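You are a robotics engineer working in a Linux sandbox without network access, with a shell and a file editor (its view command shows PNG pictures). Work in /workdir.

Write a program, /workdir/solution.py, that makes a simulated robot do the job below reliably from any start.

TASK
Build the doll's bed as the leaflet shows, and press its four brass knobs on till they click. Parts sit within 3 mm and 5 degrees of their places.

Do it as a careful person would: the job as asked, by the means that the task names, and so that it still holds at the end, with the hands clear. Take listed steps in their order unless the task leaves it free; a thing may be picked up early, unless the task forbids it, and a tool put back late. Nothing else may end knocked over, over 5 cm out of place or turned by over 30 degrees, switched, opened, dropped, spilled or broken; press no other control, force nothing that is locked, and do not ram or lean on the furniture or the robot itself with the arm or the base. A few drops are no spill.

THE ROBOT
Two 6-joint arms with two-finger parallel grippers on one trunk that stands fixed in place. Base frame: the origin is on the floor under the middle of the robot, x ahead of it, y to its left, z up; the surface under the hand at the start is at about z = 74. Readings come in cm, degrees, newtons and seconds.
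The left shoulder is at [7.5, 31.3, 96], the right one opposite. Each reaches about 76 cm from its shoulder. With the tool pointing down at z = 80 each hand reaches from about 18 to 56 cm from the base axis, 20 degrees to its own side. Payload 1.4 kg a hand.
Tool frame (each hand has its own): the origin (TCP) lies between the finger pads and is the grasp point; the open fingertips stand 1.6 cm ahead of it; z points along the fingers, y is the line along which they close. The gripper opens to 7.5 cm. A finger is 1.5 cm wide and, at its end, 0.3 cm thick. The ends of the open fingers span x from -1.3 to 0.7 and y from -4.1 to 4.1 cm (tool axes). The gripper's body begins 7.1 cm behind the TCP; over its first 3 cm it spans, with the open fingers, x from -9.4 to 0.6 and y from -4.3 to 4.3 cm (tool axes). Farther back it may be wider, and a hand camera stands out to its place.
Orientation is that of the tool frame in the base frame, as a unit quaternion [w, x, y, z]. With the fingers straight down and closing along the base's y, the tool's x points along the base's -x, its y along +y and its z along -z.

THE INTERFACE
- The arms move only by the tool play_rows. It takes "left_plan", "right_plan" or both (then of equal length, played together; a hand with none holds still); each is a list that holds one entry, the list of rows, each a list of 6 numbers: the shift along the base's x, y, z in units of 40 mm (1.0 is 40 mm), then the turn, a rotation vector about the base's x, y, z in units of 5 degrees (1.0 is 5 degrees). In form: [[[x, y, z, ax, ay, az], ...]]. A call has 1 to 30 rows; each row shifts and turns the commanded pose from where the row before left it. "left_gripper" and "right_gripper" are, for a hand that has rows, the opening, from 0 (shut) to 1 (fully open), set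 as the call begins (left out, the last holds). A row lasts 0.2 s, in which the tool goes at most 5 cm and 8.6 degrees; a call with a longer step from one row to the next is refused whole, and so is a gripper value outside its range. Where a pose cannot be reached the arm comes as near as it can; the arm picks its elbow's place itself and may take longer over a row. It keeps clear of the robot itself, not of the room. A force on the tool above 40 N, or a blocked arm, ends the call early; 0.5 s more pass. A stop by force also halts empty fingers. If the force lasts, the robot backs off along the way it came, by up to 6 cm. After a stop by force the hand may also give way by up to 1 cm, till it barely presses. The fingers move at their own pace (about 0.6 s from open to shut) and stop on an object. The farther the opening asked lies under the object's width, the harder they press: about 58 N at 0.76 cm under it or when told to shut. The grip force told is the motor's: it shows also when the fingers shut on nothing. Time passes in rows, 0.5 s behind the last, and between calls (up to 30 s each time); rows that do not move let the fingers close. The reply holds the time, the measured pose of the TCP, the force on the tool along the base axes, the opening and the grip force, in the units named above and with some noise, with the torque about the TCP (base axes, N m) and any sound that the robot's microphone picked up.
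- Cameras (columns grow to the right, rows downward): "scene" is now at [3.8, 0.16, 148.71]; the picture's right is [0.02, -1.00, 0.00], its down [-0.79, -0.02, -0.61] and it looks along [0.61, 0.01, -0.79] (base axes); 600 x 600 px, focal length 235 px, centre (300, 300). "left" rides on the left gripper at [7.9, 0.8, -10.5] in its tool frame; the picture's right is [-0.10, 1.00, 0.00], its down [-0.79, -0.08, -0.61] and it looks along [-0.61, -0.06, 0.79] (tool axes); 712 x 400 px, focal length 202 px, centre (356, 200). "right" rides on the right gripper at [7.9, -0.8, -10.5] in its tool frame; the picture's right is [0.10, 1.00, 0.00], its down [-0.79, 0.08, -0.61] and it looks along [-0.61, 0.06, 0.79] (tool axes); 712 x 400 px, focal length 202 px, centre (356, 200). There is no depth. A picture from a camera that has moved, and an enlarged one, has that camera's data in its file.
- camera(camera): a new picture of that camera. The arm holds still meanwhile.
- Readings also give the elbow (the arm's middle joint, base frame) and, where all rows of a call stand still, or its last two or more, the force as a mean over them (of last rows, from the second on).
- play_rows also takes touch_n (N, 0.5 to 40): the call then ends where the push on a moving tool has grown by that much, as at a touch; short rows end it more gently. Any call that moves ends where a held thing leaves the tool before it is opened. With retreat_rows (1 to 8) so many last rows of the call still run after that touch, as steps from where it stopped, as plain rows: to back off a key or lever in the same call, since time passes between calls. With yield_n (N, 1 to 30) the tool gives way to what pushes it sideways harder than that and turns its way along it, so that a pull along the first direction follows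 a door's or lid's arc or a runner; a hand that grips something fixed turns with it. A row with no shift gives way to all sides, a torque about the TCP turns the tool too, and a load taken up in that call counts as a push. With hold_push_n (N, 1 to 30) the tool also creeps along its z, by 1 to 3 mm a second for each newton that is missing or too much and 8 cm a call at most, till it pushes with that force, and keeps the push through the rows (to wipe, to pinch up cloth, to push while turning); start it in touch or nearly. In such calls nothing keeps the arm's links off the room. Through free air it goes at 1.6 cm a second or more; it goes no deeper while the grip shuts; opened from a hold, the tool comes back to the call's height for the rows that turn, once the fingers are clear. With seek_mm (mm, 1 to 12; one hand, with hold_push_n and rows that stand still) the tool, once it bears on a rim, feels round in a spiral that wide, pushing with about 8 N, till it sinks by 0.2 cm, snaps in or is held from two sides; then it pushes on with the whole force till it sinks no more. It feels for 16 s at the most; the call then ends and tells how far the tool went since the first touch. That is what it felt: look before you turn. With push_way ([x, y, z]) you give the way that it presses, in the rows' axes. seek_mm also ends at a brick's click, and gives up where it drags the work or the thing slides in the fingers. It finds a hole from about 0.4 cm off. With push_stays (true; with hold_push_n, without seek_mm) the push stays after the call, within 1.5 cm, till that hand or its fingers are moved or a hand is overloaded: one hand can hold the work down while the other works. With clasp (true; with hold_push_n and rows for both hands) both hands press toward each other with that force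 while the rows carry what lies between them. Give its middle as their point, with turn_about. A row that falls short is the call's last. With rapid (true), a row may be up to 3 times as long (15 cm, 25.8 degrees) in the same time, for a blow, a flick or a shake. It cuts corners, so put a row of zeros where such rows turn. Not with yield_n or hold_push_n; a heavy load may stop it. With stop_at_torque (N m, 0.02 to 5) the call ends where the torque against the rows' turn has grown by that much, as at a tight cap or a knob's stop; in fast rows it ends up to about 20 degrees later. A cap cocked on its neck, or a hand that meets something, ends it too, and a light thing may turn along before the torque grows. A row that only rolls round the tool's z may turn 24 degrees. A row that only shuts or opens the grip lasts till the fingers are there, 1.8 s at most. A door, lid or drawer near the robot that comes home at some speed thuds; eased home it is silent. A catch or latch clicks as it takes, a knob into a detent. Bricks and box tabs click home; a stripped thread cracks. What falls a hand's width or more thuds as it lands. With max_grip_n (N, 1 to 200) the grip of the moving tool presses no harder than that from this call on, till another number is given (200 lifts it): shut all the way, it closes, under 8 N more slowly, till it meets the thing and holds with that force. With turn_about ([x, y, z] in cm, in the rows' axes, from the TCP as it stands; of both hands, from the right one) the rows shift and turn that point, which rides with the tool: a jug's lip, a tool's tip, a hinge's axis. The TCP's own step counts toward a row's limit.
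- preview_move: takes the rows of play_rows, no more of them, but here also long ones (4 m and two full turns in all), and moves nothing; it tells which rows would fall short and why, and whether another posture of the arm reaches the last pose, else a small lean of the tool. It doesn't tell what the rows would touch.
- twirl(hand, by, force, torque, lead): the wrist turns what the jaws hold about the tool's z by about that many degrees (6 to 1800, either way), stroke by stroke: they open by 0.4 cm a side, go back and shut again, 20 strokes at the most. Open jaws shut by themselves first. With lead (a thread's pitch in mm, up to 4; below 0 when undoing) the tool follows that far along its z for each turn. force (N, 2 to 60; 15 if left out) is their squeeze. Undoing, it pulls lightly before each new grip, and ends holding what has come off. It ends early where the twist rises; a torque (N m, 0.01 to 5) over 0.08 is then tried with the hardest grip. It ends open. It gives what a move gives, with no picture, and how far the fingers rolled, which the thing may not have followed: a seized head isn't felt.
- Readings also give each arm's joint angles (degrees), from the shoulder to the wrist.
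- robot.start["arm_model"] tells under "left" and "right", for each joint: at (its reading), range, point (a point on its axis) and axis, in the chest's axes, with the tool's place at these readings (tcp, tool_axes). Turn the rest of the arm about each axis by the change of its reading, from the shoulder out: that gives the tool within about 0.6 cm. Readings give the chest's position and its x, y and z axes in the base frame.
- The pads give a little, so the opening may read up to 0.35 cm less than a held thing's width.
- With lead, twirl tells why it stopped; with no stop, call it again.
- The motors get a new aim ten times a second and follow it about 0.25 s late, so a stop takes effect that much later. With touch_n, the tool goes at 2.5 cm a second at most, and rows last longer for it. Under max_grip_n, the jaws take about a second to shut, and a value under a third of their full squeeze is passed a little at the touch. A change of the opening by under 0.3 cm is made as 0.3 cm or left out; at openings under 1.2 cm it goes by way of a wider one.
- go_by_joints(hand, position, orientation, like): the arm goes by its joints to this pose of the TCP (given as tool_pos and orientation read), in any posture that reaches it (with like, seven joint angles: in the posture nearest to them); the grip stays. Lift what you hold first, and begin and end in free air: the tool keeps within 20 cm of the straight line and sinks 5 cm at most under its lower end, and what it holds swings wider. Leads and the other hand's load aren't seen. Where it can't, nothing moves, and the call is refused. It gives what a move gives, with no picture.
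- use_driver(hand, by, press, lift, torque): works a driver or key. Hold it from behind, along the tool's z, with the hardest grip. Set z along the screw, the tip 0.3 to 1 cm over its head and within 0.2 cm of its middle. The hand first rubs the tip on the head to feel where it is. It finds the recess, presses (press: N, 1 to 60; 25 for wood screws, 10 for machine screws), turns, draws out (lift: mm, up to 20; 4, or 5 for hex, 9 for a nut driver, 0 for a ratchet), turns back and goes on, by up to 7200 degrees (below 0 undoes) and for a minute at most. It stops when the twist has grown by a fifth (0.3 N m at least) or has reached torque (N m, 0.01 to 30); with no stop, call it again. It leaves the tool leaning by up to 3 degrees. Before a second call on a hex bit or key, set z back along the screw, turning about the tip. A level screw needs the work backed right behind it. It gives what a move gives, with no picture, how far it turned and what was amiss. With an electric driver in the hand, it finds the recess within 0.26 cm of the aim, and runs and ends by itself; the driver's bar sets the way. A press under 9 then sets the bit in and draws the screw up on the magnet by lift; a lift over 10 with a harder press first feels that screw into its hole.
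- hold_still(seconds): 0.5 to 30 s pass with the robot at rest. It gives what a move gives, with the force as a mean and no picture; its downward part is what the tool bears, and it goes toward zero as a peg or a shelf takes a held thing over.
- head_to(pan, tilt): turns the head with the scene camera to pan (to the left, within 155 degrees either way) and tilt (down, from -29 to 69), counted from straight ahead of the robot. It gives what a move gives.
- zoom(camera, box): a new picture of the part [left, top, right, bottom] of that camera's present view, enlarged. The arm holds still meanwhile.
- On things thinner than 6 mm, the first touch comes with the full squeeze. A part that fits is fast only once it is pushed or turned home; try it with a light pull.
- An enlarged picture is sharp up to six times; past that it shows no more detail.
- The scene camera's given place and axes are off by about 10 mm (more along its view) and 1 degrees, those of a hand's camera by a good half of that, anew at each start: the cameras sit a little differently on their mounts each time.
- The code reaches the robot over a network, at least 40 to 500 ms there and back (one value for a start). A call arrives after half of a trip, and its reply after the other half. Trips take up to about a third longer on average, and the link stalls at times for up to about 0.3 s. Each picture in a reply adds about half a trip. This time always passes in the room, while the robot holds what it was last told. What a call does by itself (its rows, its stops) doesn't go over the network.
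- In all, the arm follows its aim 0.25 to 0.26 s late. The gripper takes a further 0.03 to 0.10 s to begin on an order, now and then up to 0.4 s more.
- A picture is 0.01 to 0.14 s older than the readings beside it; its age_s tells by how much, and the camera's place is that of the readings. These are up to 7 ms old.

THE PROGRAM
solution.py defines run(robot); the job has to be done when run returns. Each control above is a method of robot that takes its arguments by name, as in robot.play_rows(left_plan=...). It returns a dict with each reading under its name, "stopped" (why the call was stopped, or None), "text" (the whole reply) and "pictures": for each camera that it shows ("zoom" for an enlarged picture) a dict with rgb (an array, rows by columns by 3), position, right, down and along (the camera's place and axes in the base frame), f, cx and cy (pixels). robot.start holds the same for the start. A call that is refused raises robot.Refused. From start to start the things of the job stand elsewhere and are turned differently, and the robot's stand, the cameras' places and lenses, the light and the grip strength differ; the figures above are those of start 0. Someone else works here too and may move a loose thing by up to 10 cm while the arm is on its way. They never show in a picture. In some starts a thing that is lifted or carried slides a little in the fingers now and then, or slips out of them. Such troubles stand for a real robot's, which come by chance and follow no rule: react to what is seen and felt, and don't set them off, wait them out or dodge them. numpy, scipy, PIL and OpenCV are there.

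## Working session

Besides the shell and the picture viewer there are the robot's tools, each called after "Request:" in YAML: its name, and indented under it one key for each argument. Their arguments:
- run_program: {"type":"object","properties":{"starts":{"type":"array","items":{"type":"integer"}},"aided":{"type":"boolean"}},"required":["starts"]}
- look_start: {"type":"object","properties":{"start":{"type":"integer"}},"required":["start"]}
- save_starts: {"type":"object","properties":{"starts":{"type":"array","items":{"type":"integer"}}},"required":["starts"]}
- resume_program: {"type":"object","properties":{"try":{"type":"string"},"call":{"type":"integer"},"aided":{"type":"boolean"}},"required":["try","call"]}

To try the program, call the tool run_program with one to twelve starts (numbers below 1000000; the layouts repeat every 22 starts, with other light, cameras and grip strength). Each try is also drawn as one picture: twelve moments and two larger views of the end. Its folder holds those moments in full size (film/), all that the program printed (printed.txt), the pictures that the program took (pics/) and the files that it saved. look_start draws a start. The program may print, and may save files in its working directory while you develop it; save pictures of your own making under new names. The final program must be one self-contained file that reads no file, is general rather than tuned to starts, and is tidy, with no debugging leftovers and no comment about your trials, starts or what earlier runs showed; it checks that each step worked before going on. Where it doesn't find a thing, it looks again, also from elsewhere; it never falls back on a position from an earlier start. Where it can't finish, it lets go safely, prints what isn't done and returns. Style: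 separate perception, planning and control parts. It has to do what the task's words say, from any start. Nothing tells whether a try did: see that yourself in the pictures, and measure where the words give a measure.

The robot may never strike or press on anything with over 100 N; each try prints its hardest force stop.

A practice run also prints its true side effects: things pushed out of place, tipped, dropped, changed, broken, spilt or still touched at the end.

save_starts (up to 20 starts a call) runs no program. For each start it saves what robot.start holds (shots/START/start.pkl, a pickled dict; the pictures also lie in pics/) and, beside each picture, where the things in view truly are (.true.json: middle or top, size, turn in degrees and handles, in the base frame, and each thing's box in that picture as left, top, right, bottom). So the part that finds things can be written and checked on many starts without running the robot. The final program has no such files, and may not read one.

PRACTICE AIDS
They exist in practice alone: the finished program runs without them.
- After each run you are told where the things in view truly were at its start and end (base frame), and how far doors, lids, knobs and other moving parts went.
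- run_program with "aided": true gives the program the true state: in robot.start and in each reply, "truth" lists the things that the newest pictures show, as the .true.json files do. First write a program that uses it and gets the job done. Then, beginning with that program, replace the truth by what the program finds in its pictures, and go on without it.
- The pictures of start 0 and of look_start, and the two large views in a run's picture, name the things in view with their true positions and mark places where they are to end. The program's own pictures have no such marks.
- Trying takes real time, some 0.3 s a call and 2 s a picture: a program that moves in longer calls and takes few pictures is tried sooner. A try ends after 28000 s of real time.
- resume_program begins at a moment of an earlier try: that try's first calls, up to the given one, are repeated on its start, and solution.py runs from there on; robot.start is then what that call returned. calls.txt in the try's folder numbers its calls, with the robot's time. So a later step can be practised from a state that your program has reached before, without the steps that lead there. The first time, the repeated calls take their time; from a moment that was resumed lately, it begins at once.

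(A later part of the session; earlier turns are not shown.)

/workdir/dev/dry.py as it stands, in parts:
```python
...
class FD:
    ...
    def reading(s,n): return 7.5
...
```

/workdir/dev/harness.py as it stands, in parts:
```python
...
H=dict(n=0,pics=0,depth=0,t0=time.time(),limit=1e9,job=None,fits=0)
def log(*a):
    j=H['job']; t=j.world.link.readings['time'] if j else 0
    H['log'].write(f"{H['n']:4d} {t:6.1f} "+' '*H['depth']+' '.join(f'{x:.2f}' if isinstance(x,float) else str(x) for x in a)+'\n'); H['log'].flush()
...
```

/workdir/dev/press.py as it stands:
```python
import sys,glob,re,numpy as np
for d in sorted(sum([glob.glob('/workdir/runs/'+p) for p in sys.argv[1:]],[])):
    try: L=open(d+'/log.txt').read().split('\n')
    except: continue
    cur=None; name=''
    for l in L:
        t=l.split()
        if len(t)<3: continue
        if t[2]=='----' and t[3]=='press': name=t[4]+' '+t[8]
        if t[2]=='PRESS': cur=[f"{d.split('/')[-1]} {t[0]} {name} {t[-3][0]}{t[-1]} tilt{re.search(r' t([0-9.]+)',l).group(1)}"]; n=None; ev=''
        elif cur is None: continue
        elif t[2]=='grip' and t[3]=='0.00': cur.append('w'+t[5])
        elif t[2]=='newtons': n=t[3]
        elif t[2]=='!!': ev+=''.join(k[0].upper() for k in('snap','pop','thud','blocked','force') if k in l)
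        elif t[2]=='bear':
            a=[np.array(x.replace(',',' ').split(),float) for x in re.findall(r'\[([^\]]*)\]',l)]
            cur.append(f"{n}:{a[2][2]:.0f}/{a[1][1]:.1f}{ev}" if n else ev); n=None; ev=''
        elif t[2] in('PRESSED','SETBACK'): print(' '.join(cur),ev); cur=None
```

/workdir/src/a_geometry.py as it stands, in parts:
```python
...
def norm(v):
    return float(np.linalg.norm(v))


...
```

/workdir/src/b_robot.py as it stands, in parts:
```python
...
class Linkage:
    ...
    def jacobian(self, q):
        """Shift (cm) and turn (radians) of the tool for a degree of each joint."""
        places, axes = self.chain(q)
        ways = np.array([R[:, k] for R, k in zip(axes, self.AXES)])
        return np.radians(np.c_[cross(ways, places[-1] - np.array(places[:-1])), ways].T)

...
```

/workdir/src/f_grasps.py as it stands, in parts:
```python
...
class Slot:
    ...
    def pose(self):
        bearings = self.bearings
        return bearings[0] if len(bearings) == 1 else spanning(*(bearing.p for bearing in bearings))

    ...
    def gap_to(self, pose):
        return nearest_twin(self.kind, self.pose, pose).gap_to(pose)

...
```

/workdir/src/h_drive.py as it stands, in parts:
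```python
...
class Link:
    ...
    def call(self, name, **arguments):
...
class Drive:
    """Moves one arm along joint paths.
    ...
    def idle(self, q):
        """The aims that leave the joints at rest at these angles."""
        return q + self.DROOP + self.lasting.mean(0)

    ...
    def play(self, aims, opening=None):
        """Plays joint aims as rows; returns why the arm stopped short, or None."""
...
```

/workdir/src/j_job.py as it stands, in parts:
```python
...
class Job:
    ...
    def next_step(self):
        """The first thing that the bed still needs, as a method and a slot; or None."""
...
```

```bash
cd /workdir; cat src/f_grasps.py; python dev/press.py '026_*' | grep "far tall"
```

```text
# ======================================================================================
# Planning: grasps, and the places of the parts in the bed
# ======================================================================================

class Grasp:
    """The tool's pose in a part's frame, and the part's width between the fingers.

    In a rough grasp the tool comes to another pose, `approach`, and the part turns as it is gripped.
    """

    def __init__(self, local, width, cost, approach=None, span=None):
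        self.local, self.width, self.cost, self.rough = local, width, cost, approach is not None
        self.approach, self.span = approach or local, span or width


def leaning(lean, yaw=0):
    """Tool axes that point down; a lean above zero lowers the camera's side."""
    return rot(EZ, yaw) @ rot(EY, 180 - lean)


def pinch(point, R, pad=(-0.3, 0, 0.5)):
    """The tool pose that brings a spot between the pads to a point."""
    return Pose(point - R @ pad, R)


def bar_grasps(section, alongs, leans, foot, reach, yaws=(0,)):
    """Grasps from above on a bar along x; the fingers end `foot` over its underside."""
    y0, y1, z0 = section
    for along, lean, yaw in itertools.product(alongs, leans, yaws):
        tool = pinch(np.array([along, (y0 + y1) / 2, 0]), leaning(lean, yaw), (-0.2, 0, 0.9))
        z, front, back = FINGER_CUTS[:3, :3].T
        lowest = tool(np.c_[np.r_[front, back], np.zeros(6), np.r_[z, z]])[:, 2].min()
        yield Grasp(tool.shifted(EZ * (z0 + foot - lowest)), y1 - y0, (lean / 45) ** 2 + (along / reach) ** 2)


def knob_grasps(pad, cost):
    """Grasps across a knob's ball from all round, `pad` ahead of the tool's origin."""
    return [Grasp(pinch(np.zeros(3), leaning(lean), (-0.1, 0, pad)), 2.2, cost + 0.3 * (lean / 90) ** 2)
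            for lean in range(-180, 180, 15)]


def grasps_of(kind, roll=0, foot=None):
    """The grasps on a part; for slats and rails, those from the side that lies on top."""
    solid, leans = SOLIDS[kind], (-30, -15, 0, 15, 30, 42)
    if kind in BARS:
        lying = Pose(R=rot(EX, roll))
        corners = lying(solid.corners)
        section = corners[:, 1].min(), corners[:, 1].max(), corners[:, 2].min()
        alongs = (0, -2, 2, -3.6, 3.6) if kind == "slat" else (0, -2.4, 2.4, -5, 5, -7.2, 7.2)
        foot = foot or (0.8 if np.ptp(corners[:, 2]) > 1.8 else 0.35)
        upright = bar_grasps(section, alongs, leans, foot, solid.high[0] / 2, (0, 180) if roll % 180 else (0,))
        return [Grasp(lying.inv @ grasp.local, grasp.width, grasp.cost) for grasp in upright]
    if kind == "knob":
        return knob_grasps(1.0, 0)
    if family(kind) == "panel":
        shoulder, top, _ = PANELS[kind]
        return [Grasp(pinch(np.array([x, 0, shoulder + (top - shoulder) * np.sqrt(1 - (x / ARCH_HALF) ** 2) - 1.0]),
                            leaning(lean)), 0.6, (lean / 60) ** 2 + (x / 6) ** 2)
                for x in (0, -2, 2, -4, 4) for lean in (-45, -30, -15, 0, 15, 30, 42, 52, 62, 72, 82)]
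    post = np.array([-8.5, 0, POST_TOP[kind.split()[0]] - 1.4])
    return [*bar_grasps((-0.6, 0.6, BAR_BOTTOM), (0, 2.5), leans, 1.4, 6),
            *(Grasp(pinch(post, leaning(lean, yaw)), 2.2, 1 + (lean / 45) ** 2)
              for yaw in (0, 90, 180, 270) for lean in (-60, -45, -30, -15, 0, 15, 30, 45, 60))]


def rough_grasps(kind, roll):
    """Grasps askew or shallow, for parts that lie too far off or too close to something for a square one."""
    grasps = []
    if kind == "knob":
        grasps += knob_grasps(1.3, 2)
        for twist, half, lean, pad in itertools.product(range(30, 151, 30), (0, 180), (-15, 0, 15, 30), (1.05, 1.3)):
            tool = pinch(KNOB_BULK / 2, leaning(90) @ rot(EZ, twist + half) @ rot(EY, -lean), (-0.1, 0, pad))
            grasps.append(Grasp(tool, 2.8, 3 + (lean / 45) ** 2 + 8 * (pad - 1.05), tool, 3.2))
    elif kind in BARS:
        grasps += [Grasp(grasp.local, grasp.width, 2 + 3 * grasp.cost)
                   for grasp in grasps_of(kind, roll, BOARD_THICK + 0.25)]
        up = rot(EX, roll)[2]
        for grasp, (twist, slant) in itertools.product(grasps_of(kind, roll), (
                (0, 10), (0, -10), (0, 20), (0, -20), (20, 0), (-20, 0), (35, 0), (-35, 0), (35, 10), (-35, 10),
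                (35, -10), (-35, -10))):
            tool = grasp.local.turned(rot(up, twist) @ rot(EX, slant), grasp.local((-0.2, 0, 0.9)))
            span = grasp.width + abs(twist) / 14
            grasps.append(Grasp(grasp.local, grasp.width, grasp.cost + 1 + abs(twist) / 12 + abs(slant) / 6,
                                tool.shifted(up * abs(slant) * span * 0.006), span))
    return grasps


def pressing_grasps():
    """Deep grasps on an upright knob; at a slight lean the push goes through the wrist."""
    return [Grasp(pinch(np.zeros(3), leaning(lean), (-0.3, 0, 0.5)), 2.2, ((lean - 10) / 12) ** 2)
            for lean in (0, 5, 10, 15, 20, 27, 35)]


def shunting_grasps(hitch):
    """Sets of grasps about the top of a rail's tooth, the most useful set first.

    The fingertips stand beside the rail near the hitch to push across, and in the slats' slots to push along.
    """
    leans, teeth = (-30, -15, 0, 15, 30, 42), np.array([-0.5, 0.5]) * SLAT_PITCH
    for share in (3, 1) if hitch and hitch.axis else ():
        upright = bar_grasps((-0.6, 0.6, SLOT_FLOOR), [share * teeth[hitch.joint]], leans, -0.4, 9, (0, 180))
        yield [Grasp(grasp.local.turned(rot(EX, slant), EZ * SLOT_FLOOR), grasp.width + abs(slant) / 80,
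                     grasp.cost + abs(slant) / 12) for grasp in upright for slant in (0, -10, 10, -20, 20)]
    yield list(bar_grasps((-TOOTH / 2, TOOTH / 2, SLOT_FLOOR), teeth, leans[:-1], 0.2, 9, (90, 270)))


def flat_on_pads(local):
    """The nearest pose, in the tool frame, in which a plate lies flat between the pads."""
    normal = local.R[:, 1] * np.sign(local.R[1, 1])
    R = swing(normal, EY)
    return Pose(R @ local.p * (1, 0, 1), R @ local.R)


def symmetries(kind):
    """Turns under which a part looks the same, each with a cost; the tall end best keeps its facing."""
    return [(Pose(R=rot(EZ, yaw)), 4.0 * (kind == "tall end" and yaw > 0))
            for yaw in range(0, 360, 15 if kind == "knob" else 180)]


def nearest_twin(kind, pose, to):
    """The pose among a part's symmetric ones that is turned least from another."""
    if kind == "knob":
        return Pose(pose.p, swing(to.R[:, 2], pose.R[:, 2]) @ to.R)
    return min((pose @ turn for turn, _ in symmetries(kind)), key=lambda twin: twin.gap_to(to)[1])


def spanning(a, b):
    """The level pose midway between two points, with x from the first to the second."""
    return flat_pose(*(a + b) / 2, np.degrees(np.arctan2(b[1] - a[1], b[0] - a[0])))


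# Heights over its seat at which a part could first touch the bed, and at which it enters its joint.
TOP = {"tall end": 0.0, "short end": 0.0, "rail": 3.0, "slat": 1.2, "knob": PEG_HEIGHT,
       "tall panel": POST_TOP["tall"] - PANEL_Z, "short panel": POST_TOP["short"] - PANEL_Z}
ENTRY = {**TOP, "rail": 2.8, "slat": 0.6}
HOVER = {kind: height + 2.2 for kind, height in TOP.items()}

# How far the corners of a part that counts as seated may be off, along its axes.
SEATED = {"tall end": (1.0, 1.0, 0.3), "short end": (0.8, 0.3, 0.3), "rail": (0.3, 0.35, 0.35),
          "slat": (0.3, 0.3, 0.35), "knob": (0.4, 0.4, 0.55), **dict.fromkeys(PANELS, (0.4, 0.45, 0.4))}


def key_points(*rows):
    """Rows of a point and its tolerances along the same axes; a point off the middle has a twin."""
    rows = np.array([(*point, *tolerance) for point, tolerance in rows], float)
    return np.vstack([rows, (rows * (-1, -1, 1, 1, 1, 1))[rows[:, :2].any(1)]])


# What counts in lining up: the points that meet the joint, and one above them for the tilt.
FINGER_KEYS = key_points(((0, 1.5, 0.8), (0.2, 0.16, 0.18)), ((0, 0, -8), (0.6, 0.4, 9)))
JOINT_KEYS = {"tall end": key_points(((RAIL_X, 0, 0), (0.3, 0.08, 0.12)), ((0, 0, 7), (9, 0.2, 9))),
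              "short end": key_points(((RAIL_X, 0, 0), (0.07, 0.06, 0.12)), ((0, 0, 7), (9, 0.15, 9))),
              "rail": key_points(((END_SPACING / 2, 0, 0), (0.09, 0.1, 0.17)), ((0, 0, 3), (9, 0.15, 9))),
              "slat": key_points(((5.1, 0, 0), (0.11, 0.1, 0.2)), ((0, 0, 3), (9, 0.17, 9))),
              "knob": key_points(((0, 0, -KNOB_MIDDLE), (0.05, 0.05, 0.17)), ((0, 0, 3), (0.25, 0.25, 9))),
              **{kind: key_points(((7.8, 0, 0), (0.1, 0.04, 0.18)), ((0, 0, 10), (9, 0.3, 9))) for kind in PANELS}}


def joint_points(kind, pose):
    """The points at which a part at this pose meets its joint."""
    keys = JOINT_KEYS[kind]
    return pose(keys[keys[:, 5] < 1, :3])


class Slot:
    """One place in the bed: a point of the part that carries it, or the span between those of two."""

    def __init__(self, name, kind, supports, offset):
        self.name, self.kind, self.supports, self.offset = name, kind, supports, offset
        self.part = None
        self.top, self.entry, self.hover = TOP[kind], ENTRY[kind], HOVER[kind]

    @property
    def actual(self):
        return self.pose if self.part is None else self.part.pose

    @property
    def bearings(self):
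        return [support.actual @ self.offset for support in self.supports] or [self.offset]

    @property
    def pose(self):
        bearings = self.bearings
        return bearings[0] if len(bearings) == 1 else spanning(*(bearing.p for bearing in bearings))

    @property
    def gate(self):
        """The pose on its way down at which the part enters its joint."""
        return self.pose.shifted(EZ * self.entry)

    def gap_to(self, pose):
        return nearest_twin(self.kind, self.pose, pose).gap_to(pose)

    def vacate(self):
        part, self.part = self.part, None
        part.slot = None
        part.set_loose(part.pose)

    def stances(self, pose):
        """The ways in which a part that was let go at about this pose may rest here."""
        return [nearest_twin(self.kind, self.pose, pose)]

    def guides(self, pose):
        """Whether a part at this pose lies in the slot, but has yet to be slid home."""
        return False

    def holds(self, pose):
        """Whether a part at this pose sits in the slot."""
        seat, corners = nearest_twin(self.kind, self.pose, pose), SOLIDS[self.kind].box()
        return bool(np.all(np.abs((pose(corners) - seat(corners)) @ seat.R) < SEATED[self.kind]))


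Hitch = collections.namedtuple("Hitch", "joint axis side")


class RailSlot(Slot):
    """A rail may ride on an end's bar, till it is shunted along or across to where their notches meet."""

    RIDE = NOTCH_FLOOR - RAIL_Z

    def __init__(self, *arguments):
        super().__init__(*arguments)
        self.shunts = collections.Counter()

    @property
    def gate(self):
        """The rail aims at the short end, which is the lighter one to take along to the right spacing."""
        return Pose(self.bearings[0].p, self.pose.R) @ Pose((END_SPACING / 2, 0, self.entry))

    def upright(self, pose):
        """A rail's pose with the seat's facing, and turned about its teeth till it has no roll."""
        pose = nearest_twin(self.kind, pose, self.pose)
        return pose.turned(swing(pose.R[:, 1], unit(cross(EZ, pose.R[:, 0]))), pose(EZ * SLOT_FLOOR))

    def _offsets(self, pose):
        """How far a rail's joints with the short and the tall end are from their seats."""
        joints = joint_points(self.kind, self.upright(pose))[::-1]
        return (joints - [bearing.p for bearing in self.bearings]) @ self.pose.R

    def stances(self, pose):
        offsets, stances = self._offsets(pose), [Pose()]
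        for rides in np.array([(0, 1), (1, 0), (1, 1)]):
            short, tall = np.c_[np.full(2, offsets[:, 0].mean()), rides * offsets[:, 1], rides * self.RIDE]
            stances.append(Pose((short + tall) / 2, swing(EX, unit(tall - short + EX * END_SPACING))))
        return [nearest_twin(self.kind, self.pose @ stance, pose) for stance in stances]

    def guides(self, pose):
        return pose.tilt < 30 and bool(np.all(np.abs(self._offsets(pose) - EZ * self.RIDE / 2) < (2.5, 1.0, 1.2)))

    def hitch(self, pose, axes=(0, 1)):
        """How a rail is most likely off on the first bar that it rides on, or None; bevels guide it across."""
        wedged = abs(pose.R[2, 1]) > 0.12
        for joint, offset in enumerate(self._offsets(pose)):
            if offset[2] > (0.5 if wedged else self.RIDE - 0.35):
                return max((Hitch(joint, axis, side) for axis in axes for side in (-1, 1)),
                           key=lambda way: way.side * offset[way.axis] - 0.08 * way.axis - 0.15 * self.shunts[way])
        return None

    def shunt(self, pose, hitch):
        """The shift that takes a rail from a hitch to a little past its seat; counts as a try."""
        self.shunts[hitch] += 1
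        off = hitch.side * self._offsets(pose)[hitch.joint, hitch.axis]
        return -hitch.side * np.clip(off + 0.3, 0.3, 0.6) * self.pose.R[:, hitch.axis]


def skew(slot):
    """How far the part in a slot stands to one side of it."""
    return slot.pose.inv(slot.part.pose.p)[0]


def level_with_slot(part):
    """Where a part of the bed that was shifted comes down again."""
    return flat_pose(*part.pose.p[:2], part.slot.pose.p[2], part.pose.yaw)


def holder_slot(kind, pose):
    """The place in the holder from which a panel was taken."""
    slot = Slot("holder", kind, [], flat_pose(*pose.p, pose.yaw))
    slot.top = slot.entry = SOLIDS["holder"].high[2] - HOLDER_FLOOR
    slot.hover = slot.top + 2.2
    return slot


def bed_slots(site):
    """The slots in the leaflet's order, for a bed about a site whose y points to the tall end."""
    tall = Slot("tall end", "tall end", [], site @ Pose(EY * END_SPACING / 2))
    short = Slot("short end", "short end", [tall], Pose(-EY * END_SPACING))
    ends = {"tall": tall, "short": short}
    rails = [RailSlot(f"{side} rail", "rail", [short, tall], Pose((x, 0, RAIL_Z)))
             for side, x in (("far", RAIL_X), ("near", -RAIL_X))]
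    slats = [Slot(f"slat {k + 3}", "slat", rails[::-1], Pose((k * SLAT_PITCH, 0, SLAT_Z - RAIL_Z)))
             for k in (2, -2, 1, -1, 0)]
    panels = [Slot(f"{name} panel", f"{name} panel", [end], Pose(EZ * PANEL_Z)) for name, end in ends.items()]
    knobs = [Slot(f"{side} knob of the {name} end", "knob", [end], Pose((x, 0, POST_TOP[name] + KNOB_MIDDLE)))
             for side, x in (("far", PEG_X), ("near", -PEG_X)) for name, end in ends.items()]
    return [tall, short] + rails + slats + panels + knobs
026_start52 620 far tall r28 tilt1.2 w2.02 12:10/0.2 18:14/0.4 24:19/0.6S  
026_start53 804 far tall l28 tilt1.8 w2.08 12:10/0.2 18:16/0.2 24:22/0.3S  
026_start54 706 far tall l28 tilt1.2 w2.02 12:7/0.2 18:16/0.4 24:22/0.6 29:24/0.9S  
026_start55 756 far tall l14 tilt0.6 w2.03 12:8/0.2 18:12/0.4 24:18/0.6S  
026_start56 768 far tall l35 tilt0.7 w2.02 12:12/0.1 18:16/0.3 24:21/0.4 29:3/0.0B  
026_start56 788 far tall l35 tilt0.2 w2.02 12:12/0.2 18:17/0.3 24:20/0.5S  
026_start58 932 far tall l27 tilt0.9 w2.07 12:7/0.3 18:13/0.5S  P
026_start58 950 far tall l26 tilt0.8 w2.09 12:12/0.1 18:17/0.2S  
026_start59 822 far tall l16 tilt0.8 w2.02 12:8/0.3 18:17/0.4 24:20/0.5 29:24/0.8S  
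026_start60 626 far tall r26 tilt2.6 w2.05 12:14/0.2 18:13/0.3 24:21/0.9 29:24/1.5 12:12/0.5 24:22/0.7 30:27/0.9  
026_start60 650 far tall r26 tilt0.7 w2.11 12:10/0.1 18:15/0.2 24:21/0.3 29:24/0.9 12:8/0.2 24:20/0.4 30:26/1.1 35:4/0.2B  
026_start60 677 far tall r26 tilt0.7 w2.06 12:8/0.2 18:16/0.4 24:22/0.4 29:24/0.6 12:5/0.4S P 
026_start60 698 far tall r26 tilt0.7 w2.12 12:13/0.2 18:19/0.2 24:21/0.1 29:28/0.2 12:9/-0.0 24:20/0.1 30:22/0.9 35:4/-0.0B  
026_start60 722 far tall r26 tilt0.7 w2.12 12:6/0.2 18:14/0.4 24:18/0.5 29:23/1.2 12:14/0.8 24:24/0.8 30:29/1.0 35:4/0.3B  
026_start60 746 far tall r26 tilt0.8 w2.06 12:13/-0.2 18:17/-0.1 24:23/0.0 29:24/0.2 12:8/-0.1 24:20/0.4 30:28/0.6 35:4/0.0B  
026_start60 770 far tall r26 tilt0.8 w2.12 12:6/0.2 18:16/0.3 24:19/0.4 29:23/1.0 12:10/0.5 24:20/0.5 30:26/0.8 35:4/0.1B  
026_start61 926 far tall l27 tilt1.0 w2.02 12:6/0.2 18:14/0.3 24:20/0.3S  
026_start62 849 far tall l21 tilt2.1 w2.10 12:14/0.1 18:18/0.1 24:20/0.3 29:22/0.7 12:12/0.1 24:20/0.5 30:26/0.9  
026_start62 872 far tall l20 tilt0.2 w2.07 12:8/0.3 18:10/0.5 24:22/0.6 29:20/0.8 12:2/0.5 24:16/1.5 30:24/1.8 35:29/2.5S  
026_start63 1142 far tall l21 tilt1.9 w2.03 12:7/0.6 18:17/0.8 24:20/0.9S  
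```

```bash
cd /workdir; cat src/j_job.py; cat dev/b.sh dev/build.sh; sed -n 832,864p runs/027_start67/log.txt | cut -c1-260
```

```text
# ======================================================================================
# The job
# ======================================================================================

class Job:
    SETBACKS, TRIES, PRESSES = 7, 24, 7
    SKEW = 0.22
    CLOSER_SKEW = {"short panel": 0.1, None: 0.15}  # while the short end can still be lifted, and at the end

    def __init__(self, robot):
        link = Link(robot)
        self.world = World(link, [Drive(link, side) for side in ("left", "right")])
        self.planner = Planner(self.world)
        self.hands = {arm: Hand(self.world, self.planner, arm) for arm in self.world.arms}
        self.clearings, self.presses, self.squarings = (collections.Counter() for _ in range(3))
        self.clicked, self.resited = set(), False

    @property
    def stage(self):
        return sum(slot.part is not None for slot in self.planner.slots)

    def rest(self, but=None):
        for arm, hand in self.hands.items():
            if arm is not but:
                hand.rest()

    def hand(self, arm):
        """One arm's hand, with the other arm out of its way."""
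        self.rest(but=arm)
        return self.hands[arm]

    def prepare(self):
        """Finds the board and the parts, and how the arms and their cameras truly stand."""
        world = self.world
        for arm in world.arms:
            arm.drive.anchor(arm.q - (0, 8, 0, 0, 0, 0))
            arm.drive.travel([rest_joints(arm)], FULL_OPENING)
        if not world.first_survey():
            raise Setback("the board isn't in sight")
        for arm in world.arms:
            side = np.sign(arm.linkage.base[1])
            for k, (x, y, z, yaw) in enumerate(((40, side * 10, 102, -side * 30),
                                                (42, np.clip(world.board.pose.p[1], -8, 8) + side * 28, 97, 0))):
                self.hand(arm).travel(arm.calibration.solve(np.array([x, y, z]), leaning(10, yaw)))
                picture = world.link.picture(arm.side)
                if k == 0:
                    arm.fit_camera([world.start_pictures[arm.side], picture])
                view = View(picture, arm.camera)
                world.fit([view])
                world.find_missing(view)
        self.planner.choose_site()

    def search(self, kind):
        """Looks for a missing part with each hand from above."""
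        world = self.world
        for arm, y, x in itertools.product(world.arms, (30, 8, 52), (40, 28)):
            q = arm.calibration.solve(np.array([x, y * np.sign(arm.linkage.base[1]), 103]), leaning(5))
            if world.missing(kind) and arm.linkage.room(q) > 3 and self.planner.route(arm, q, arm.opening):
                self.hand(arm).travel(q)
                world.find_missing(world.look(arm), every_way=True)

    def put_away(self, hand):
        """Puts what a hand holds on the felt, or a panel back in its holder."""
        part = hand.load
        if part is not None and part.family == "panel":
            slot = holder_slot(part.kind, hand.origin)
            hand.bring(slot.pose, slot.hover)
            if not hand.seat(slot):
                raise Setback(f"the {part.kind} doesn't go back in its holder")
        elif part is not None:
            hand.set_down(self.planner.put_aside(part, hand.arm, hand.origin, hand.taken_at))

    def take_stock(self):
        """After a setback: empties the hands, draws them back and checks where everything is."""
        for arm, hand in self.hands.items():
            if hand.load is not None:
                self.put_away(self.hand(arm))
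        self.rest()
        self.world.survey()
        ends, rails = self.planner.slots[:2], self.planner.slots[2:4]
        if not any(slot.part or self.riders(slot) for slot in rails):
            for slot, leeway in zip(ends, ((3.0, 6), (1.0, 4))):
                if slot.part and np.any(np.greater(slot.gap_to(slot.part.pose), leeway)):
                    slot.vacate()

    def check(self, part, slot, arm):
        """Looks whether a part that was let go sits in its slot; if it seems not to, again from the side."""
        expected = part.pose
        if not (self.world.confirm(part, slot, arm) or slot.guides(part.pose)):
            seen = part.pose
            self.hands[arm].face(slot)
            part.place(expected)
            if not (self.world.confirm(part, slot, arm) or slot.guides(part.pose)):
                part.place(seen)
                raise Setback(f"the {slot.name} isn't in its place")

    def move(self, carry, slot):
        """Takes a part to a free place, or to its slot while the other hand's camera watches.

        Returns False if the move has to be planned anew.
        """
        hand = self.hand(carry.arm)
        if not hand.take(carry):
            return False
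        if carry.settled is not None:
            hand.set_down(carry)
            return True
        hand.bring(carry.release, slot.hover)
        for arm, other in self.hands.items():
            if other is not hand and slot.kind != "tall end" and other.face(slot):
                self.world.look(arm)
        if any(support.part is None for support in slot.supports):
            raise Setback(f"what bears the {slot.name} has moved")
        if not any(hand.seat(slot) for _ in range(3)):
            raise Setback(f"the {slot.name} doesn't go in")
        self.check(carry.part, slot, carry.arm)
        return True

    def make_room(self, parts):
        """Moves one of these parts out of the bed's way; returns whether it tried to."""
        for part in parts:
            slot = self.planner.last_slot(part.kind)
            carry = self.clearings[part] < 6 and self.planner.next_carry([part], slot, for_long=True)
            if carry:
                self.clearings[part] += 1
                self.clearings[part] += 2 * self.move(carry, slot)
                return True
        return False

    def fill(self, slot):
        """Makes one move toward filling a slot; until the frame stands, parts in its way go first."""
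        planner, loose = self.planner, self.world.loose
        blocking = list(filter(planner.in_the_way, loose())) if slot in planner.slots[:4] else []
        urgent = [part for part in blocking if part.kind == slot.kind]
        carry = planner.next_carry(urgent, slot) or planner.next_carry(loose(slot.kind), slot)
        blocking = [part for part in blocking if not (carry and part is carry.part)]
        if self.make_room(blocking):
            return
        if blocking and self.stage == 0 and not self.resited:
            self.resited = True
            planner.choose_site()
            return
        if carry is None and self.make_room(planner.hindrances(slot)):
            return
        if carry is None:
            for part in loose(slot.kind):
                if part.corners()[:, 2].min() < self.world.BOARD_LEVEL + 1:
                    self.world.forget(part)
            self.search(slot.kind)
            raise Setback(f"no {slot.kind} was within reach")
        self.move(carry, slot)

    def riders(self, slot):
        return [part for part in self.world.loose(slot.kind) if slot.guides(part.pose)]

    def shunt(self, slot):
        """Works the rail that lies in the ends' notches toward its seat."""
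        carry = self.planner.straddle(self.riders(slot)[0], slot)
        if carry is None:
            raise Setback(f"the {slot.name} can't be reached")
        self.hand(carry.arm).shunt(carry, slot)
        self.check(carry.part, slot, carry.arm)

    def square(self, slot):
        """Brings the short end back in line with the tall one."""
        panel = [other for other in self.planner.slots if other.kind == "short panel" and other.part]
        held = (panel + [slot])[0]
        carry = self.planner.handle(held.part)
        self.squarings[self.stage] += 1
        if carry is None:
            raise Setback(f"the {held.name} can't be reached")
        try:
            self.hand(carry.arm).square(carry, slot)
        finally:
            if held.part is not None and held.part.parent is None:
                self.check(carry.part, held, carry.arm)

    def press(self, slot):
        knob, clicks = slot.part, self.world.link.clicks
        carry = self.planner.handle(knob)
        if carry is None:
            raise Setback(f"the {slot.name} can't be reached from above")
        try:
            self.hand(carry.arm).press(carry, self.presses[knob])
        finally:
            if self.world.link.clicks > clicks:
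                self.clicked.add(knob)
        self.presses[knob] += 1
        self.world.study(carry.arm, knob.corners())

    def unclicked(self):
        """The slots whose knob stands on its peg, but hasn't been heard to snap on."""
        return [slot for slot in self.planner.slots
                if slot.kind == "knob" and slot.part and slot.part not in self.clicked]

    def next_step(self):
        """The first thing that the bed still needs, as a method and a slot; or None."""
        slots = self.planner.slots
        empty = [slot for slot in slots if slot.part is None]
        for slot in self.unclicked():
            if self.presses[slot.part] < self.PRESSES:
                return self.press, slot
        if empty and self.riders(empty[0]):
            return self.shunt, empty[0]
        closer = self.CLOSER_SKEW.get(empty[0].kind if empty else None, self.SKEW)
        if slots[0].part and slots[1].part and abs(skew(slots[1])) > (
                closer if self.squarings[self.stage] < 2 else self.SKEW):
            return self.square, slots[1]
        return (self.fill, empty[0]) if empty else None

    def build(self):
        """Builds the bed in the leaflet's order, till it is done or a step has failed too often."""
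        self.prepare()
        setbacks, tries, unsure = collections.Counter(), collections.Counter(), False
        while unsure or self.next_step():
            stage = self.stage
            tries[stage] += 1
            if setbacks[stage] > self.SETBACKS or tries[stage] > self.TRIES:
                return
            try:
                if unsure:
                    self.take_stock()
                else:
                    step, slot = self.next_step()
                    step(slot)
                unsure = False
            except Setback as setback:
                print(f"Setback: {setback}.")
                setbacks[stage] += 1
                unsure = True

    def undone(self):
        """What the bed still lacks, in words."""
        slots = self.planner.slots
        if not slots:
            return ["nothing is built"]
        lacks = [f"the {slot.name} isn't in" for slot in slots if slot.part is None]
        lacks += [f"the {slot.name} hasn't clicked" for slot in self.unclicked()]
        askew = slots[0].part and slots[1].part and abs(skew(slots[1])) > 0.3
        return lacks + ["the bed is askew"] * bool(askew)

    def withdraw(self):
        """Leaves the hands empty and clear of the bed, as far as that can be done."""
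        for hand in self.hands.values():
            try:
                self.put_away(hand)
                hand.rest()
            except Setback as setback:
                print(f"Setback: {setback}.")


def run(robot):
    job = Job(robot)
    try:
        job.build()
    except Setback as setback:
        print(f"Setback: {setback}.")
    job.withdraw()
    lacks = job.undone()
    print("Not done: " + "; ".join(lacks) + "." if lacks else "The bed is built and all four knobs have clicked.")
#!/bin/bash
cd /workdir; rm -f dev/STOP; dev/build.sh dev/state.py dev/harness.py "$@"
#!/bin/bash
# usage: build.sh [extra.py ...]  -> solution.py
cd /workdir; cat src/*.py "$@" > solution.py; python -c "import ast;ast.parse(open('solution.py').read())"; wc -l solution.py
 752  942.0 ---- press far knob of the tall end
 753  949.8  mv r 20 d [-44.93 -76.71  18.82  58.63  -9.58  -2.3 ] e [-0.81 -0.4  -0.19  0.11 -0.67 -0.52]
 754  950.6  anchor r [ 0.11 -0.05  0.03 -0.01  0.16  0.02]
 754  950.6  PRESS (54.36,7.54,93.26 y0.9 t0.9) left lean 35
 755  956.8   mv l 24 d [-32.22  17.03 -25.27  -6.17 -70.39 -94.01] e [-0.4   0.16 -0.56 -0.31 -0.1  -0.2 ]
 759  956.8   FIT#135 v4 q0.90 | bed 0.07,0.0 | tool 0.62,0.8 | tool 0.44,0.3 | T(45.82,7.41,74.90 y0.9 t0.0) S[-0.5 -0.1] -0.5  0.9s
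 759  956.8   room 5.00 1.40
 760  960.6   mv l 7 d [  1.    -1.47  14.3  -11.85   0.29   0.09] e [-0.06  0.14 -0.08  0.48  0.24  0.23]
 760  960.6   steer [-1.3  0.2 -0.1 -0.3  0.  -0.  -1.4  0.2 -0.1]
 761  961.8    mv l 1 d [ 0.    0.    0.   -0.5  -0.43  0.  ] e [-0.03  0.04 -0.03 -0.05  0.12  0.03]
 761  961.8   steered 1 [-0.1  0.4 -0.5 -0.1  0.2 -0.  -0.2  0.4 -0.5]
 761  961.8   steer [-0.1  0.4 -0.5 -0.1  0.2 -0.  -0.2  0.4 -0.5]
 762  963.2   grip 0.00 -> 2.03
 763  964.4    newtons 12
 763  964.4    bear lead [ 0.05  3.88  2.58  5.72  1.68 -0.27] dq [-0.05  0.25  0.09  0.29  0.47  0.03] F [-0.6, 1.1, 7.9] None
 764  965.4    newtons 18
 764  965.4    bear lead [ 0.07  5.95  3.97  8.46  2.59 -0.35] dq [-0.07  0.38  0.16  0.57  0.62  0.01] F [0.7, 0.7, 15.8] None
 765  966.4    newtons 24
 765  966.4    bear lead [ 0.08  8.01  5.14 11.4   3.51 -0.35] dq [-0.08  0.51  0.45  0.64  0.78 -0.09] F [-4.2, 2.1, 18.8] None
 766  967.4    newtons 24
 766  967.4    bear lead [ 0.12  8.13  5.08 11.62  3.56 -0.38] dq [-0.12  0.52  0.59  0.59  0.79 -0.07] F [-0.2, 1.2, 20.3] None
 767  968.3    newtons 24
 767  968.3    bear lead [ 0.12  8.13  5.08 11.62  3.56 -0.38] dq [-0.12  0.52  0.59  0.59  0.79 -0.07] F [-1.0, 1.0, 20.3] None
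 768  969.3    newtons 24
 768  969.3    bear lead [ 0.12  8.13  5.08 11.62  3.56 -0.38] dq [-0.12  0.52  0.59  0.59  0.79 -0.07] F [-1.3, 1.2, 20.6] None
 769  970.3    newtons 24
 769  970.3    bear lead [ 0.12  8.13  5.08 11.62  3.56 -0.38] dq [-0.12  0.52  0.59  0.59  0.79 -0.07] F [0.0, 0.7, 20.8] None
 770  972.1    bear lead [-0.06  0.18  0.35  0.55  0.5  -0.  ] dq [-0.05  0.07 -0.01  0.    0.28 -0.11] F [2.8, -1.3, 3.0] None
 771  973.0   grip 4.20 -> 4.21
 772  974.8   mv l 4 d [  0.07   0.94 -10.19   9.28   0.01  -0.04] e [ 0.02 -0.11 -0.   -0.49 -0.11  0.03]
 772  974.8  PRESSED 0
 776  974.8  FIT#136 v4 q0.90 | bed 0.07,0.0 | tool 0.13,0.3 | tool 0.14,0.1 | T(45.81,7.37,74.90 y0.9 t0.0) S[-0.5  -0.11] -0.5  0.9s
 776  974.8 ---- press far knob of the tall end
```

```bash
cd /workdir; cat src/b_robot.py; sed -n 750,756p runs/027_start67/calls.txt | cut -c1-200
```

```text
# ======================================================================================
# Models of the robot (the gripper in its tool frame)
# ======================================================================================

FULL_OPENING, TIP_Z = 7.5, 1.6

# Cuts through a finger: z, front x, back x, and inner and outer y from its gripping face.
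FINGER_CUTS = np.array([(TIP_Z, 0.6, -0.5, 0, 0.26), (0, 0.66, -1.96, 0, 0.5),
                        (-1, 0.66, -2.84, 0.07, 0.71), (-3, 0.72, -4.64, 0.2, 1.43),
                        (-4.2, 0.75, -6.8, 0.26, 1.9), (-5, 0.78, -9.6, 0.3, 2.2)])


def finger_solid(side):
    cuts = [box(back, front, side * inner, side * outer, z, z)
            for z, front, back, inner, outer in FINGER_CUTS]
    pieces = [np.vstack(pair) for pair in zip(cuts, cuts[1:])]
    return Solid(pieces, bulk=pieces, sharp=100, veil=0.12)


def screen(*boxes):
    pieces = [box(*limits) for limits in boxes]
    return Solid(pieces, bulk=pieces, spacing=50, veil=0.2)


FINGER_SOLIDS = {side: finger_solid(side) for side in (1, -1)}
FINGER_FEET = {side: screen((-9.8, 0.8, -2 * side, 2.2 * side, -6.8, -5)) for side in (1, -1)}
PALM = screen((-10, 0.6, -4.9, 4.9, -9.3, -5.6), (-7.5, -1.3, -3.1, 3.1, -20, -9))
CAMERA_MOUNT = screen((-2, 8, -2, 2, -12.6, -11), (6.5, 12, -3.3, 3.3, -15, -9.5))
LINK_SCREENS = {1: screen((-6.5, 6.5, -6.5, 6.5, 0, 32)),
                2: screen((-10.5, -1.5, -4.5, 4.5, -3, 28)),
                3: screen((-4, 4, -4, 4, -3, 4), (-11.5, -3.5, -3.4, 3.4, 3, 11))}


def beads(start, end, radius, count):
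    return np.c_[np.linspace(start, end, count), np.full(count, radius)]


def finger_balls():
    """Balls (x, y, z, radius) that fill the finger on the side of +y."""
    balls = []
    for z in (TIP_Z - 0.14, 1.0, 0.4, -0.4, -1.4, -2.6, -3.8, -5.0):
        _, front, back, _, outer = (np.interp(-z, -FINGER_CUTS[:, 0], c) for c in FINGER_CUTS.T)
        r = outer / 2
        count = int(np.ceil((front - back) / (0.7 + 1.2 * r))) + 1
        balls.append(beads((front - r, r, z), (back + r, r, z), r, count))
    return np.vstack(balls + [beads((-0.4, 1.1, -6.2), (-8.8, 1.1, -6.2), 1.4, 4)])


FINGER_BALLS = finger_balls()
PALM_BALLS = np.vstack([beads((-1.2, y, -7.6), (-8.2, y, -7.6), 2.3, 4) for y in (-3, 0, 3)]
                       + [beads((-4.4, 0, -11), (-4.4, 0, -17), 3.8, 3),
                          beads((0.5, 0, -11.8), (5.5, 0, -11.8), 1.6, 3),
                          beads((9.3, -0.8, -12.3), (9.3, 0.8, -12.3), 3.0, 2)])
LINK_BALLS = {1: beads((0, 0, 16), (0, 0, 26.4), 7.0, 2), 2: beads((-6, 0, 4), (-6, 0, 24.5), 5.5, 5),
              3: beads((-5, 0, 7.4), (-8.5, 0, 7.4), 4.3, 2)}
TRUNK_BOXES = np.array([[(-15, -42, 0), (17.5, 42, 92)], [(-6, -4, 90), (5.5, 4, 160)]], float)


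def gripper_balls(opening):
    finger = FINGER_BALLS + (0, opening / 2, 0, 0)
    return np.vstack([finger, finger * (1, -1, 1, 1), PALM_BALLS])


def spin(axis, degrees):
    """Rotation matrices about axis 0, 1 or 2 for an array of angles."""
    c, s = np.cos(np.radians(degrees)), np.sin(np.radians(degrees))
    a, b = (axis + 1) % 3, (axis + 2) % 3
    R = np.zeros(np.shape(degrees) + (3, 3))
    R[..., axis, axis], R[..., a, a], R[..., b, b], R[..., a, b], R[..., b, a] = 1, c, c, -s, s
    return R


class Linkage:
    """Kinematics of one arm. Joint angles count from the upright pose, alike for both arms."""

    AXES = (2, 1, 1, 1, 0, 2)
    LINKS = np.array([(2, 0, 0), (0, 0, 26.4), (-6, 0, 24.5), (0, 0, 7.4), (0, 0, 0), (4.4, 0, 16.63)])
    LISTED = [0, 1, 3, 4, 5, 6]
    UPRIGHT = np.array([0, 0, 0, 0, 90, 0])
    STRAIGHTEST_ELBOW = 22.0

    def __init__(self, model, chest):
        self.base = np.r_[model["point"][0][:2], model["point"][1][2]] + np.round(chest, 1)
        mirror = np.sign(model["axis"][0][2])
        self.signs = np.array([mirror, 1, 1, 1, mirror, mirror])
        ends = (np.array(model["range"])[self.LISTED].T - self.UPRIGHT) * self.signs
        self.low, self.high = ends.min(0), ends.max(0)
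        self.low[2] = self.STRAIGHTEST_ELBOW

    def from_reading(self, angles):
        return (np.array(angles)[self.LISTED] - self.UPRIGHT) * self.signs

    def chain(self, q):
        """Places of the six joints and the TCP, and the axes of the six links."""
        q = np.asarray(q, float)
        places, axes, R = [np.broadcast_to(self.base, q.shape[:-1] + (3,))], [], np.eye(3)
        for j in range(6):
            R = R @ spin(self.AXES[j], q[..., j])
            axes.append(R)
            places.append(places[-1] + R @ self.LINKS[j])
        return places, axes

    def pose(self, q):
        places, axes = self.chain(q)
        return Pose(places[-1], axes[-1])

    def jacobian(self, q):
        """Shift (cm) and turn (radians) of the tool for a degree of each joint."""
        places, axes = self.chain(q)
        ways = np.array([R[:, k] for R, k in zip(axes, self.AXES)])
        return np.radians(np.c_[cross(ways, places[-1] - np.array(places[:-1])), ways].T)

    def levers(self, q):
        """How much the hand's weight bears on the four middle joints, about 1 for a usual load."""
        places, axes = self.chain(q)
        weight = (places[4] + places[6]) / 2
        return np.stack([cross(weight - places[j], -EZ + 0 * weight)[..., None, :]
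                         @ axes[j][..., self.AXES[j], None] / reach
                         for j, reach in ((1, 30), (2, 30), (3, 15), (4, 15))], -1)[..., 0, 0, :]

    def solve(self, p, R, nearest=False):
        """Joint angles, elbow up, for one tool pose or many; where it is too far, NaN or the `nearest`."""
        wrist = p - R @ self.LINKS[5] - self.base
        heading = np.degrees(np.arctan2(wrist[..., 1], wrist[..., 0]))
        R = spin(2, -heading) @ R
        side = -np.arcsin(np.clip(R[..., 1, 2], -1, 1))
        roll = np.arctan2(R[..., 1, 0], R[..., 1, 1])
        pitch = (np.arctan2(R[..., 0, 2], R[..., 2, 2]) + 1) % (2 * np.pi) - 1
        out = np.hypot(wrist[..., 0], wrist[..., 1]) - self.LINKS[0, 0] - self.LINKS[3, 2] * np.sin(pitch)
        up = wrist[..., 2] - self.LINKS[3, 2] * np.cos(pitch)
        upper, fore = norm(self.LINKS[1]), norm(self.LINKS[2])
        cosine = (out ** 2 + up ** 2 - upper ** 2 - fore ** 2) / (2 * upper * fore)
        bend = np.arccos(np.clip(cosine, -1, 0.978) if nearest else np.where(np.abs(cosine) <= 1, cosine, np.nan))
        shoulder = np.arctan2(out, up) - np.arctan2(fore * np.sin(bend), upper + fore * np.cos(bend))
        elbow = bend - np.arctan2(self.LINKS[2, 0], self.LINKS[2, 2])
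        rest = np.degrees([shoulder, elbow, pitch - shoulder - elbow, side, roll])
        return np.stack([heading, *rest], -1)

    def room(self, q):
        """Degrees left to the nearest joint limit."""
        return np.nan_to_num(np.minimum(q - self.low, self.high - q), nan=-99).min(-1)


class Calibration:
    """Tracks how far an arm truly stands from its readings, as a Kalman filter.

    The state holds six joint offsets, the sag of four joints under the arm's weight, a shift of
    the base, and six joint errors that hold only near the pose of the last look.
    """

    SPREAD = np.r_[np.full(6, 2.0), np.full(4, 0.8), 1.4, 1.4, 0.4, 0.15, 0.15, 0.15, 0.3, 0.3, 0.3]
    DRIFT = 0.012
    NEAR = 70.0
    LOCAL = slice(13, 19)

    def __init__(self, linkage):
        self.linkage = linkage
        self.x = np.zeros(len(self.SPREAD))
        self.P = np.diag(self.SPREAD ** 2)
        self.looked_at = np.zeros(6)

    def _kept(self, q):
        return np.exp(-np.linalg.norm(q - self.looked_at, axis=-1) / self.NEAR)

    def error(self, q):
        """True joint angles less the read ones."""
        error = self.x[:6] + self._kept(q)[..., None] * self.x[self.LOCAL]
        error[..., 1:5] += self.x[6:10] * self.linkage.levers(q)
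        return error

    @property
    def shift(self):
        return self.x[10:13]

    def chain(self, q):
        places, axes = self.linkage.chain(q + self.error(q))
        return [place + self.shift for place in places], axes

    def pose(self, q):
        places, axes = self.chain(q)
        return Pose(places[-1], axes[-1])

    def solve(self, p, R, nearest=False):
        """The readings at which the tool truly has this pose."""
        true = self.linkage.solve(p - self.shift, R, nearest)
        return true - self.error(true - self.error(true))

    def _predict(self, q):
        kept, scale = self._kept(q), np.ones(len(self.x))
        scale[self.LOCAL] = kept
        fresh = np.full(len(self.x), self.DRIFT ** 2 * (1 - kept))
        fresh[self.LOCAL] = self.SPREAD[self.LOCAL] ** 2 * (1 - kept ** 2 + 0.03)
        J = self.linkage.jacobian(q + self.error(q))
        H = np.c_[J, J[:, 1:5] * self.linkage.levers(q), np.eye(6, 3), J]
        return self.x * scale, self.P * np.outer(scale, scale) + np.diag(fresh), H

    def doubt(self, q):
        """Uncertainty of the tool's pose, as a basis for `Fit`."""
        _, P, H = self._predict(q)
        return np.linalg.cholesky(H @ P @ H.T + 1e-12 * np.eye(6))

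    def learn(self, q, pose, covariance):
        """Takes in a fitted tool pose; the covariance is in units of `doubt`."""
        doubt, expected = self.doubt(q), self.pose(q)
        x, P, H = self._predict(q)
        gain = P @ np.linalg.solve(doubt, H).T
        self.x, self.looked_at = x, q.copy()
        for _ in range(2):
            self.x = self.x + gain @ np.linalg.solve(doubt, expected.twist_to(pose))
            expected = self.pose(q)
        self.P = P - gain @ (np.eye(6) - covariance) @ gain.T
750 942.2 s zoom
751 942.3 s zoom
752 942.4 s zoom
753 949.8 s play_rows
754 950.6 s go_by_joints
755 956.8 s play_rows
756 956.9 s camera
```

```bash
cd /workdir; cat > dev/x_press.py <<'EOF'

def wlead(d,q,F,M=(0,0,0)):
    J=d.linkage.jacobian(q)
    tq=np.degrees(np.array(F,float)@J[:3])/100+np.degrees(np.array(M,float)@J[3:])
    return np.degrees(tq/d.STIFFNESS)
def x_bear(self,forces,slant):
    cfg=H['cfg']; q,clicks=self.q,self.link.clicks; H['pressing']=None
    def look():
        r=self.link.call('camera',camera='scene'); T=r.get('truth') or []; T=T['things'] if isinstance(T,dict) else T
        p=self.linkage.pose(self.q).p
        k=[t for t in T if 'knob' in t['name']]; k=min(k,key=lambda t:norm(np.array(t['centre'])-p)) if k else None
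        e=[t for t in T if 'tall end' in t['name']]
        log('   TRUTH',*[(t['name'],t['centre'],t['tilt'],t['yaw']) for t in ([k] if k else [])+e])
    if cfg.get('look'): look()
    for st in cfg['seq']:
        if st=='look': look(); continue
        rows=[np.array(s+[0]*(6-len(s)),float) for s in st]
        aims=[self.idle(q)+wlead(self,q,r[:3]*(1,1,-1),r[3:]) for r in rows]
        gap=max(self.linkage.pose(a).gap_to(self.linkage.pose(q))[0] for a in aims)
        stopped=self.play(aims)
        log('X',st[-1],f'gap {gap:.1f}','dq',self.q-q,'F',self.reading('contact_force'),'T',self.reading('wrist_torque'),'w',self.reading('width'),stopped,'CLICK' if self.link.clicks>clicks else '')
        H['out']=f"{st[-1]} {'CLICK' if self.link.clicks>clicks else 'none'} {stopped}"
        if stopped or self.link.clicks>clicks: break
    if cfg.get('look'): look()
    self.play(np.linspace(self.aim,self.idle(self.q),4)[1:])
    H['out']+=f' end {self.link.clicks-clicks}'
def experiment(job,cfg):
    H['cfg']=cfg; Drive.bear_down=x_bear
    step,slot=job.next_step(); step(slot)
    return H.get('out')
EOF
python - <<'EOF'
import json
seq=[[[0,0,12]]*2,[[0,0,22]]*2,'look']
for ax,a in ((5,.4),(3,.4),(4,.4),(0,4),(1,4)):
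    for s in (1,-1,0):
        v=[0,0,21,0,0,0]; v[ax]=s*a; seq.append([v]*2)
json.dump(dict(resume=['027_start67',752],seq=seq,look=1,limit=5000),open('/workdir/dev/cfg.json','w'))
EOF
dev/b.sh dev/x_press.py
```

```text
3339 solution.py
```

Request:
resume_program:
  try: "027_start67"
  call: 752
  aided: true

```text
start 67: the program ran to its end; ended at 983 s after 35 calls; force stops 0; side effects: none; picture: runs/028_start67/film.png
truly, at the start (base frame, cm): short bed end middle [60.4, -25.1, 81.5], turned -85.0 degrees; side rail middle [52.5, 15.5, 76.4], turned 0.0 degrees; side rail middle [52.5, 20.2, 76.4], turned 0.0 degrees; bed slat middle [37.3, 31.8, 75.6], turned -112.0 degrees; bed slat middle [44.7, 31.0, 75.6], turned -90.0 degrees; bed slat middle [49.9, 31.0, 75.6], turned -90.0 degrees; bed slat middle [55.1, 31.0, 75.6], turned -90.0 degrees; bed slat middle [67.7, 29.1, 75.6], turned 85.0 degrees; tall heart panel middle [53.5, -41.0, 81.0], turned -90.0 degrees; short heart panel middle [53.5, -36.0, 78.5], turned -90.0 degrees; bed knob middle [41.4, -14.7, 76.0], turned 25.0 degrees; bed knob middle [34.4, -41.1, 75.1], turned 84.0 degrees; bed knob middle [56.9, -16.8, 76.0], turned 53.0 degrees; bed knob middle [44.5, -28.5, 76.0], turned 48.0 degrees; panel holder middle [53.5, -38.5, 76.3], turned -90.0 degrees
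truly, at the end (base frame, cm): short bed end middle [46.3, -18.7, 81.5], turned -89.0 degrees; side rail middle [40.5, -5.4, 80.9], turned -90.0 degrees; side rail middle [52.1, -5.1, 80.9], turned 90.0 degrees; bed slat middle [46.2, 4.4, 82.0], turned -179.0 degrees; bed slat middle [46.2, -0.4, 82.0], turned -179.0 degrees; bed slat middle [46.3, -14.8, 82.0], turned -179.0 degrees; bed slat middle [46.2, -10.0, 82.0], turned -179.0 degrees; bed slat middle [46.2, -5.3, 82.0], turned 1.0 degrees; tall heart panel middle [46.2, 8.2, 87.9], turned -89.0 degrees; short heart panel middle [46.4, -18.7, 85.4], turned -89.0 degrees; bed knob middle [37.8, -31.5, 76.0], turned 92.0 degrees; bed knob middle [34.4, -41.1, 75.1], turned 84.0 degrees; bed knob middle [54.8, 8.5, 92.9], turned -163.0 degrees; bed knob middle [44.6, -28.6, 76.0], turned -41.0 degrees; tall bed end middle [46.3, 8.3, 83.5], turned -89.0 degrees; green felt board middle [54.0, -5.0, 74.4], turned -90.0 degrees
[-4, 0, 21, 0, 0, 0] none stopped in row 3 (left hand): the arm was blocked (hand on something outside); the commanded pose is now the measured one end 0 calls 787 pics 11 real 1196 cpu 4
```

```bash
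cd /workdir; d=$(ls -d runs/028* | tail -1); grep -E " X |TRUTH|!!|PRESS|grip|END" $d/log.txt | cut -c1-240
```

```text
 753  948.4  PRESS (54.36,7.54,93.26 y0.9 t0.9) left lean 35
 764  963.9   grip 0.00 -> 2.03
 765  963.9      TRUTH ('bed knob', [54.8, 8.4, 93.0], 1, -163.0)
 766  965.2   X [0, 0, 12] gap 7.0 dq [-0.1   0.31  0.1   0.39  0.39  0.01] F [-1.4, 1.4, 8.3] T [0.06, 0.06, -0.04] w 2.03 None 
 767  966.4   X [0, 0, 22] gap 12.7 dq [-0.11  0.47  0.38  0.76  0.59 -0.03] F [-0.3, 1.3, 18.5] T [-0.1, -0.07, -0.11] w 2.03 None 
 768  966.4      TRUTH ('bed knob', [54.7, 8.4, 92.9], 1, -163.0)
 769  967.5   X [0, 0, 21, 0, 0, 0.4] gap 12.1 dq [ 0.02  0.45  0.31  0.76  0.52 -0.83] F [0.2, 0.4, 17.9] T [-0.21, -0.19, -0.17] w 2.03 None 
 770  968.4   X [0, 0, 21, 0, 0, -0.4] gap 12.3 dq [-0.22  0.47  0.33  0.68  0.82  0.32] F [0.2, -0.4, 17.8] T [-0.07, -0.01, 0.14] w 2.03 None 
 771  969.4   X [0, 0, 21, 0, 0, 0.0] gap 12.2 dq [-0.02  0.45  0.39  0.65  0.79  0.16] F [1.2, 0.0, 18.7] T [-0.12, -0.08, -0.12] w 2.03 None 
 772  970.4   X [0, 0, 21, 0.4, 0, 0] gap 12.6 dq [-0.05  0.49  0.39  0.7   0.7   0.31] F [-0.6, 0.3, 18.1] T [-0.35, -0.1, -0.04] w 2.03 None 
 773  971.4   X [0, 0, 21, -0.4, 0, 0] gap 11.8 dq [-0.07  0.44  0.31  0.57  0.9  -0.2 ] F [-1.5, 0.7, 18.3] T [-0.05, -0.25, -0.06] w 2.03 None 
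 774  972.3   X [0, 0, 21, 0.0, 0, 0] gap 12.2 dq [-0.12  0.46  0.32  0.68  0.82 -0.18] F [0.4, 1.4, 18.1] T [-0.23, -0.13, -0.12] w 2.03 None 
 775  973.3   X [0, 0, 21, 0, 0.4, 0] gap 13.1 dq [-0.02  0.46  0.49  0.74  0.9  -0.14] F [0.7, -0.5, 17.8] T [-0.16, -0.25, 0.01] w 2.03 None 
 776  974.3   X [0, 0, 21, 0, -0.4, 0] gap 11.3 dq [-0.02  0.47  0.21  0.65  0.81 -0.17] F [-1.0, 0.7, 16.7] T [-0.14, -0.02, 0.0] w 2.03 None 
 777  975.3   X [0, 0, 21, 0, 0.0, 0] gap 12.2 dq [-0.08  0.45  0.42  0.67  0.78 -0.16] F [1.2, 0.2, 17.7] T [-0.12, -0.06, 0.0] w 2.03 None 
 778  976.2   X [4, 0, 21, 0, 0, 0] gap 10.6 dq [ 0.14  0.42  0.32  0.18  0.67 -0.2 ] F [-0.8, -1.2, 20.0] T [-0.11, 0.09, -0.06] w 2.03 None 
 779  977.9    !! play_rows stopped in row 3 (left hand): the arm was blocked (hand on something outside); the commanded pose is now the measured one stopped in row 3 (left hand): the arm was blocked (hand on something outside); the command
 779  977.9   X [-4, 0, 21, 0, 0, 0] gap 13.9 dq [-0.08  0.14  0.12  0.18  0.48 -0.3 ] F [-0.2, -0.8, 2.7] T [-0.09, -0.03, -0.01] w 2.03 stopped in row 3 (left hand): the arm was blocked (hand on something outside); the commanded pose is n
 780  977.9      TRUTH ('bed knob', [54.8, 8.4, 92.9], 0, -163.0)
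 782  980.3   grip 4.20 -> 4.21
 783  982.2  PRESSED 0
 787  982.2 END [-4, 0, 21, 0, 0, 0] none stopped in row 3 (left hand): the arm was blocked (hand on something outside); the commanded pose is now the measured one end 0
```

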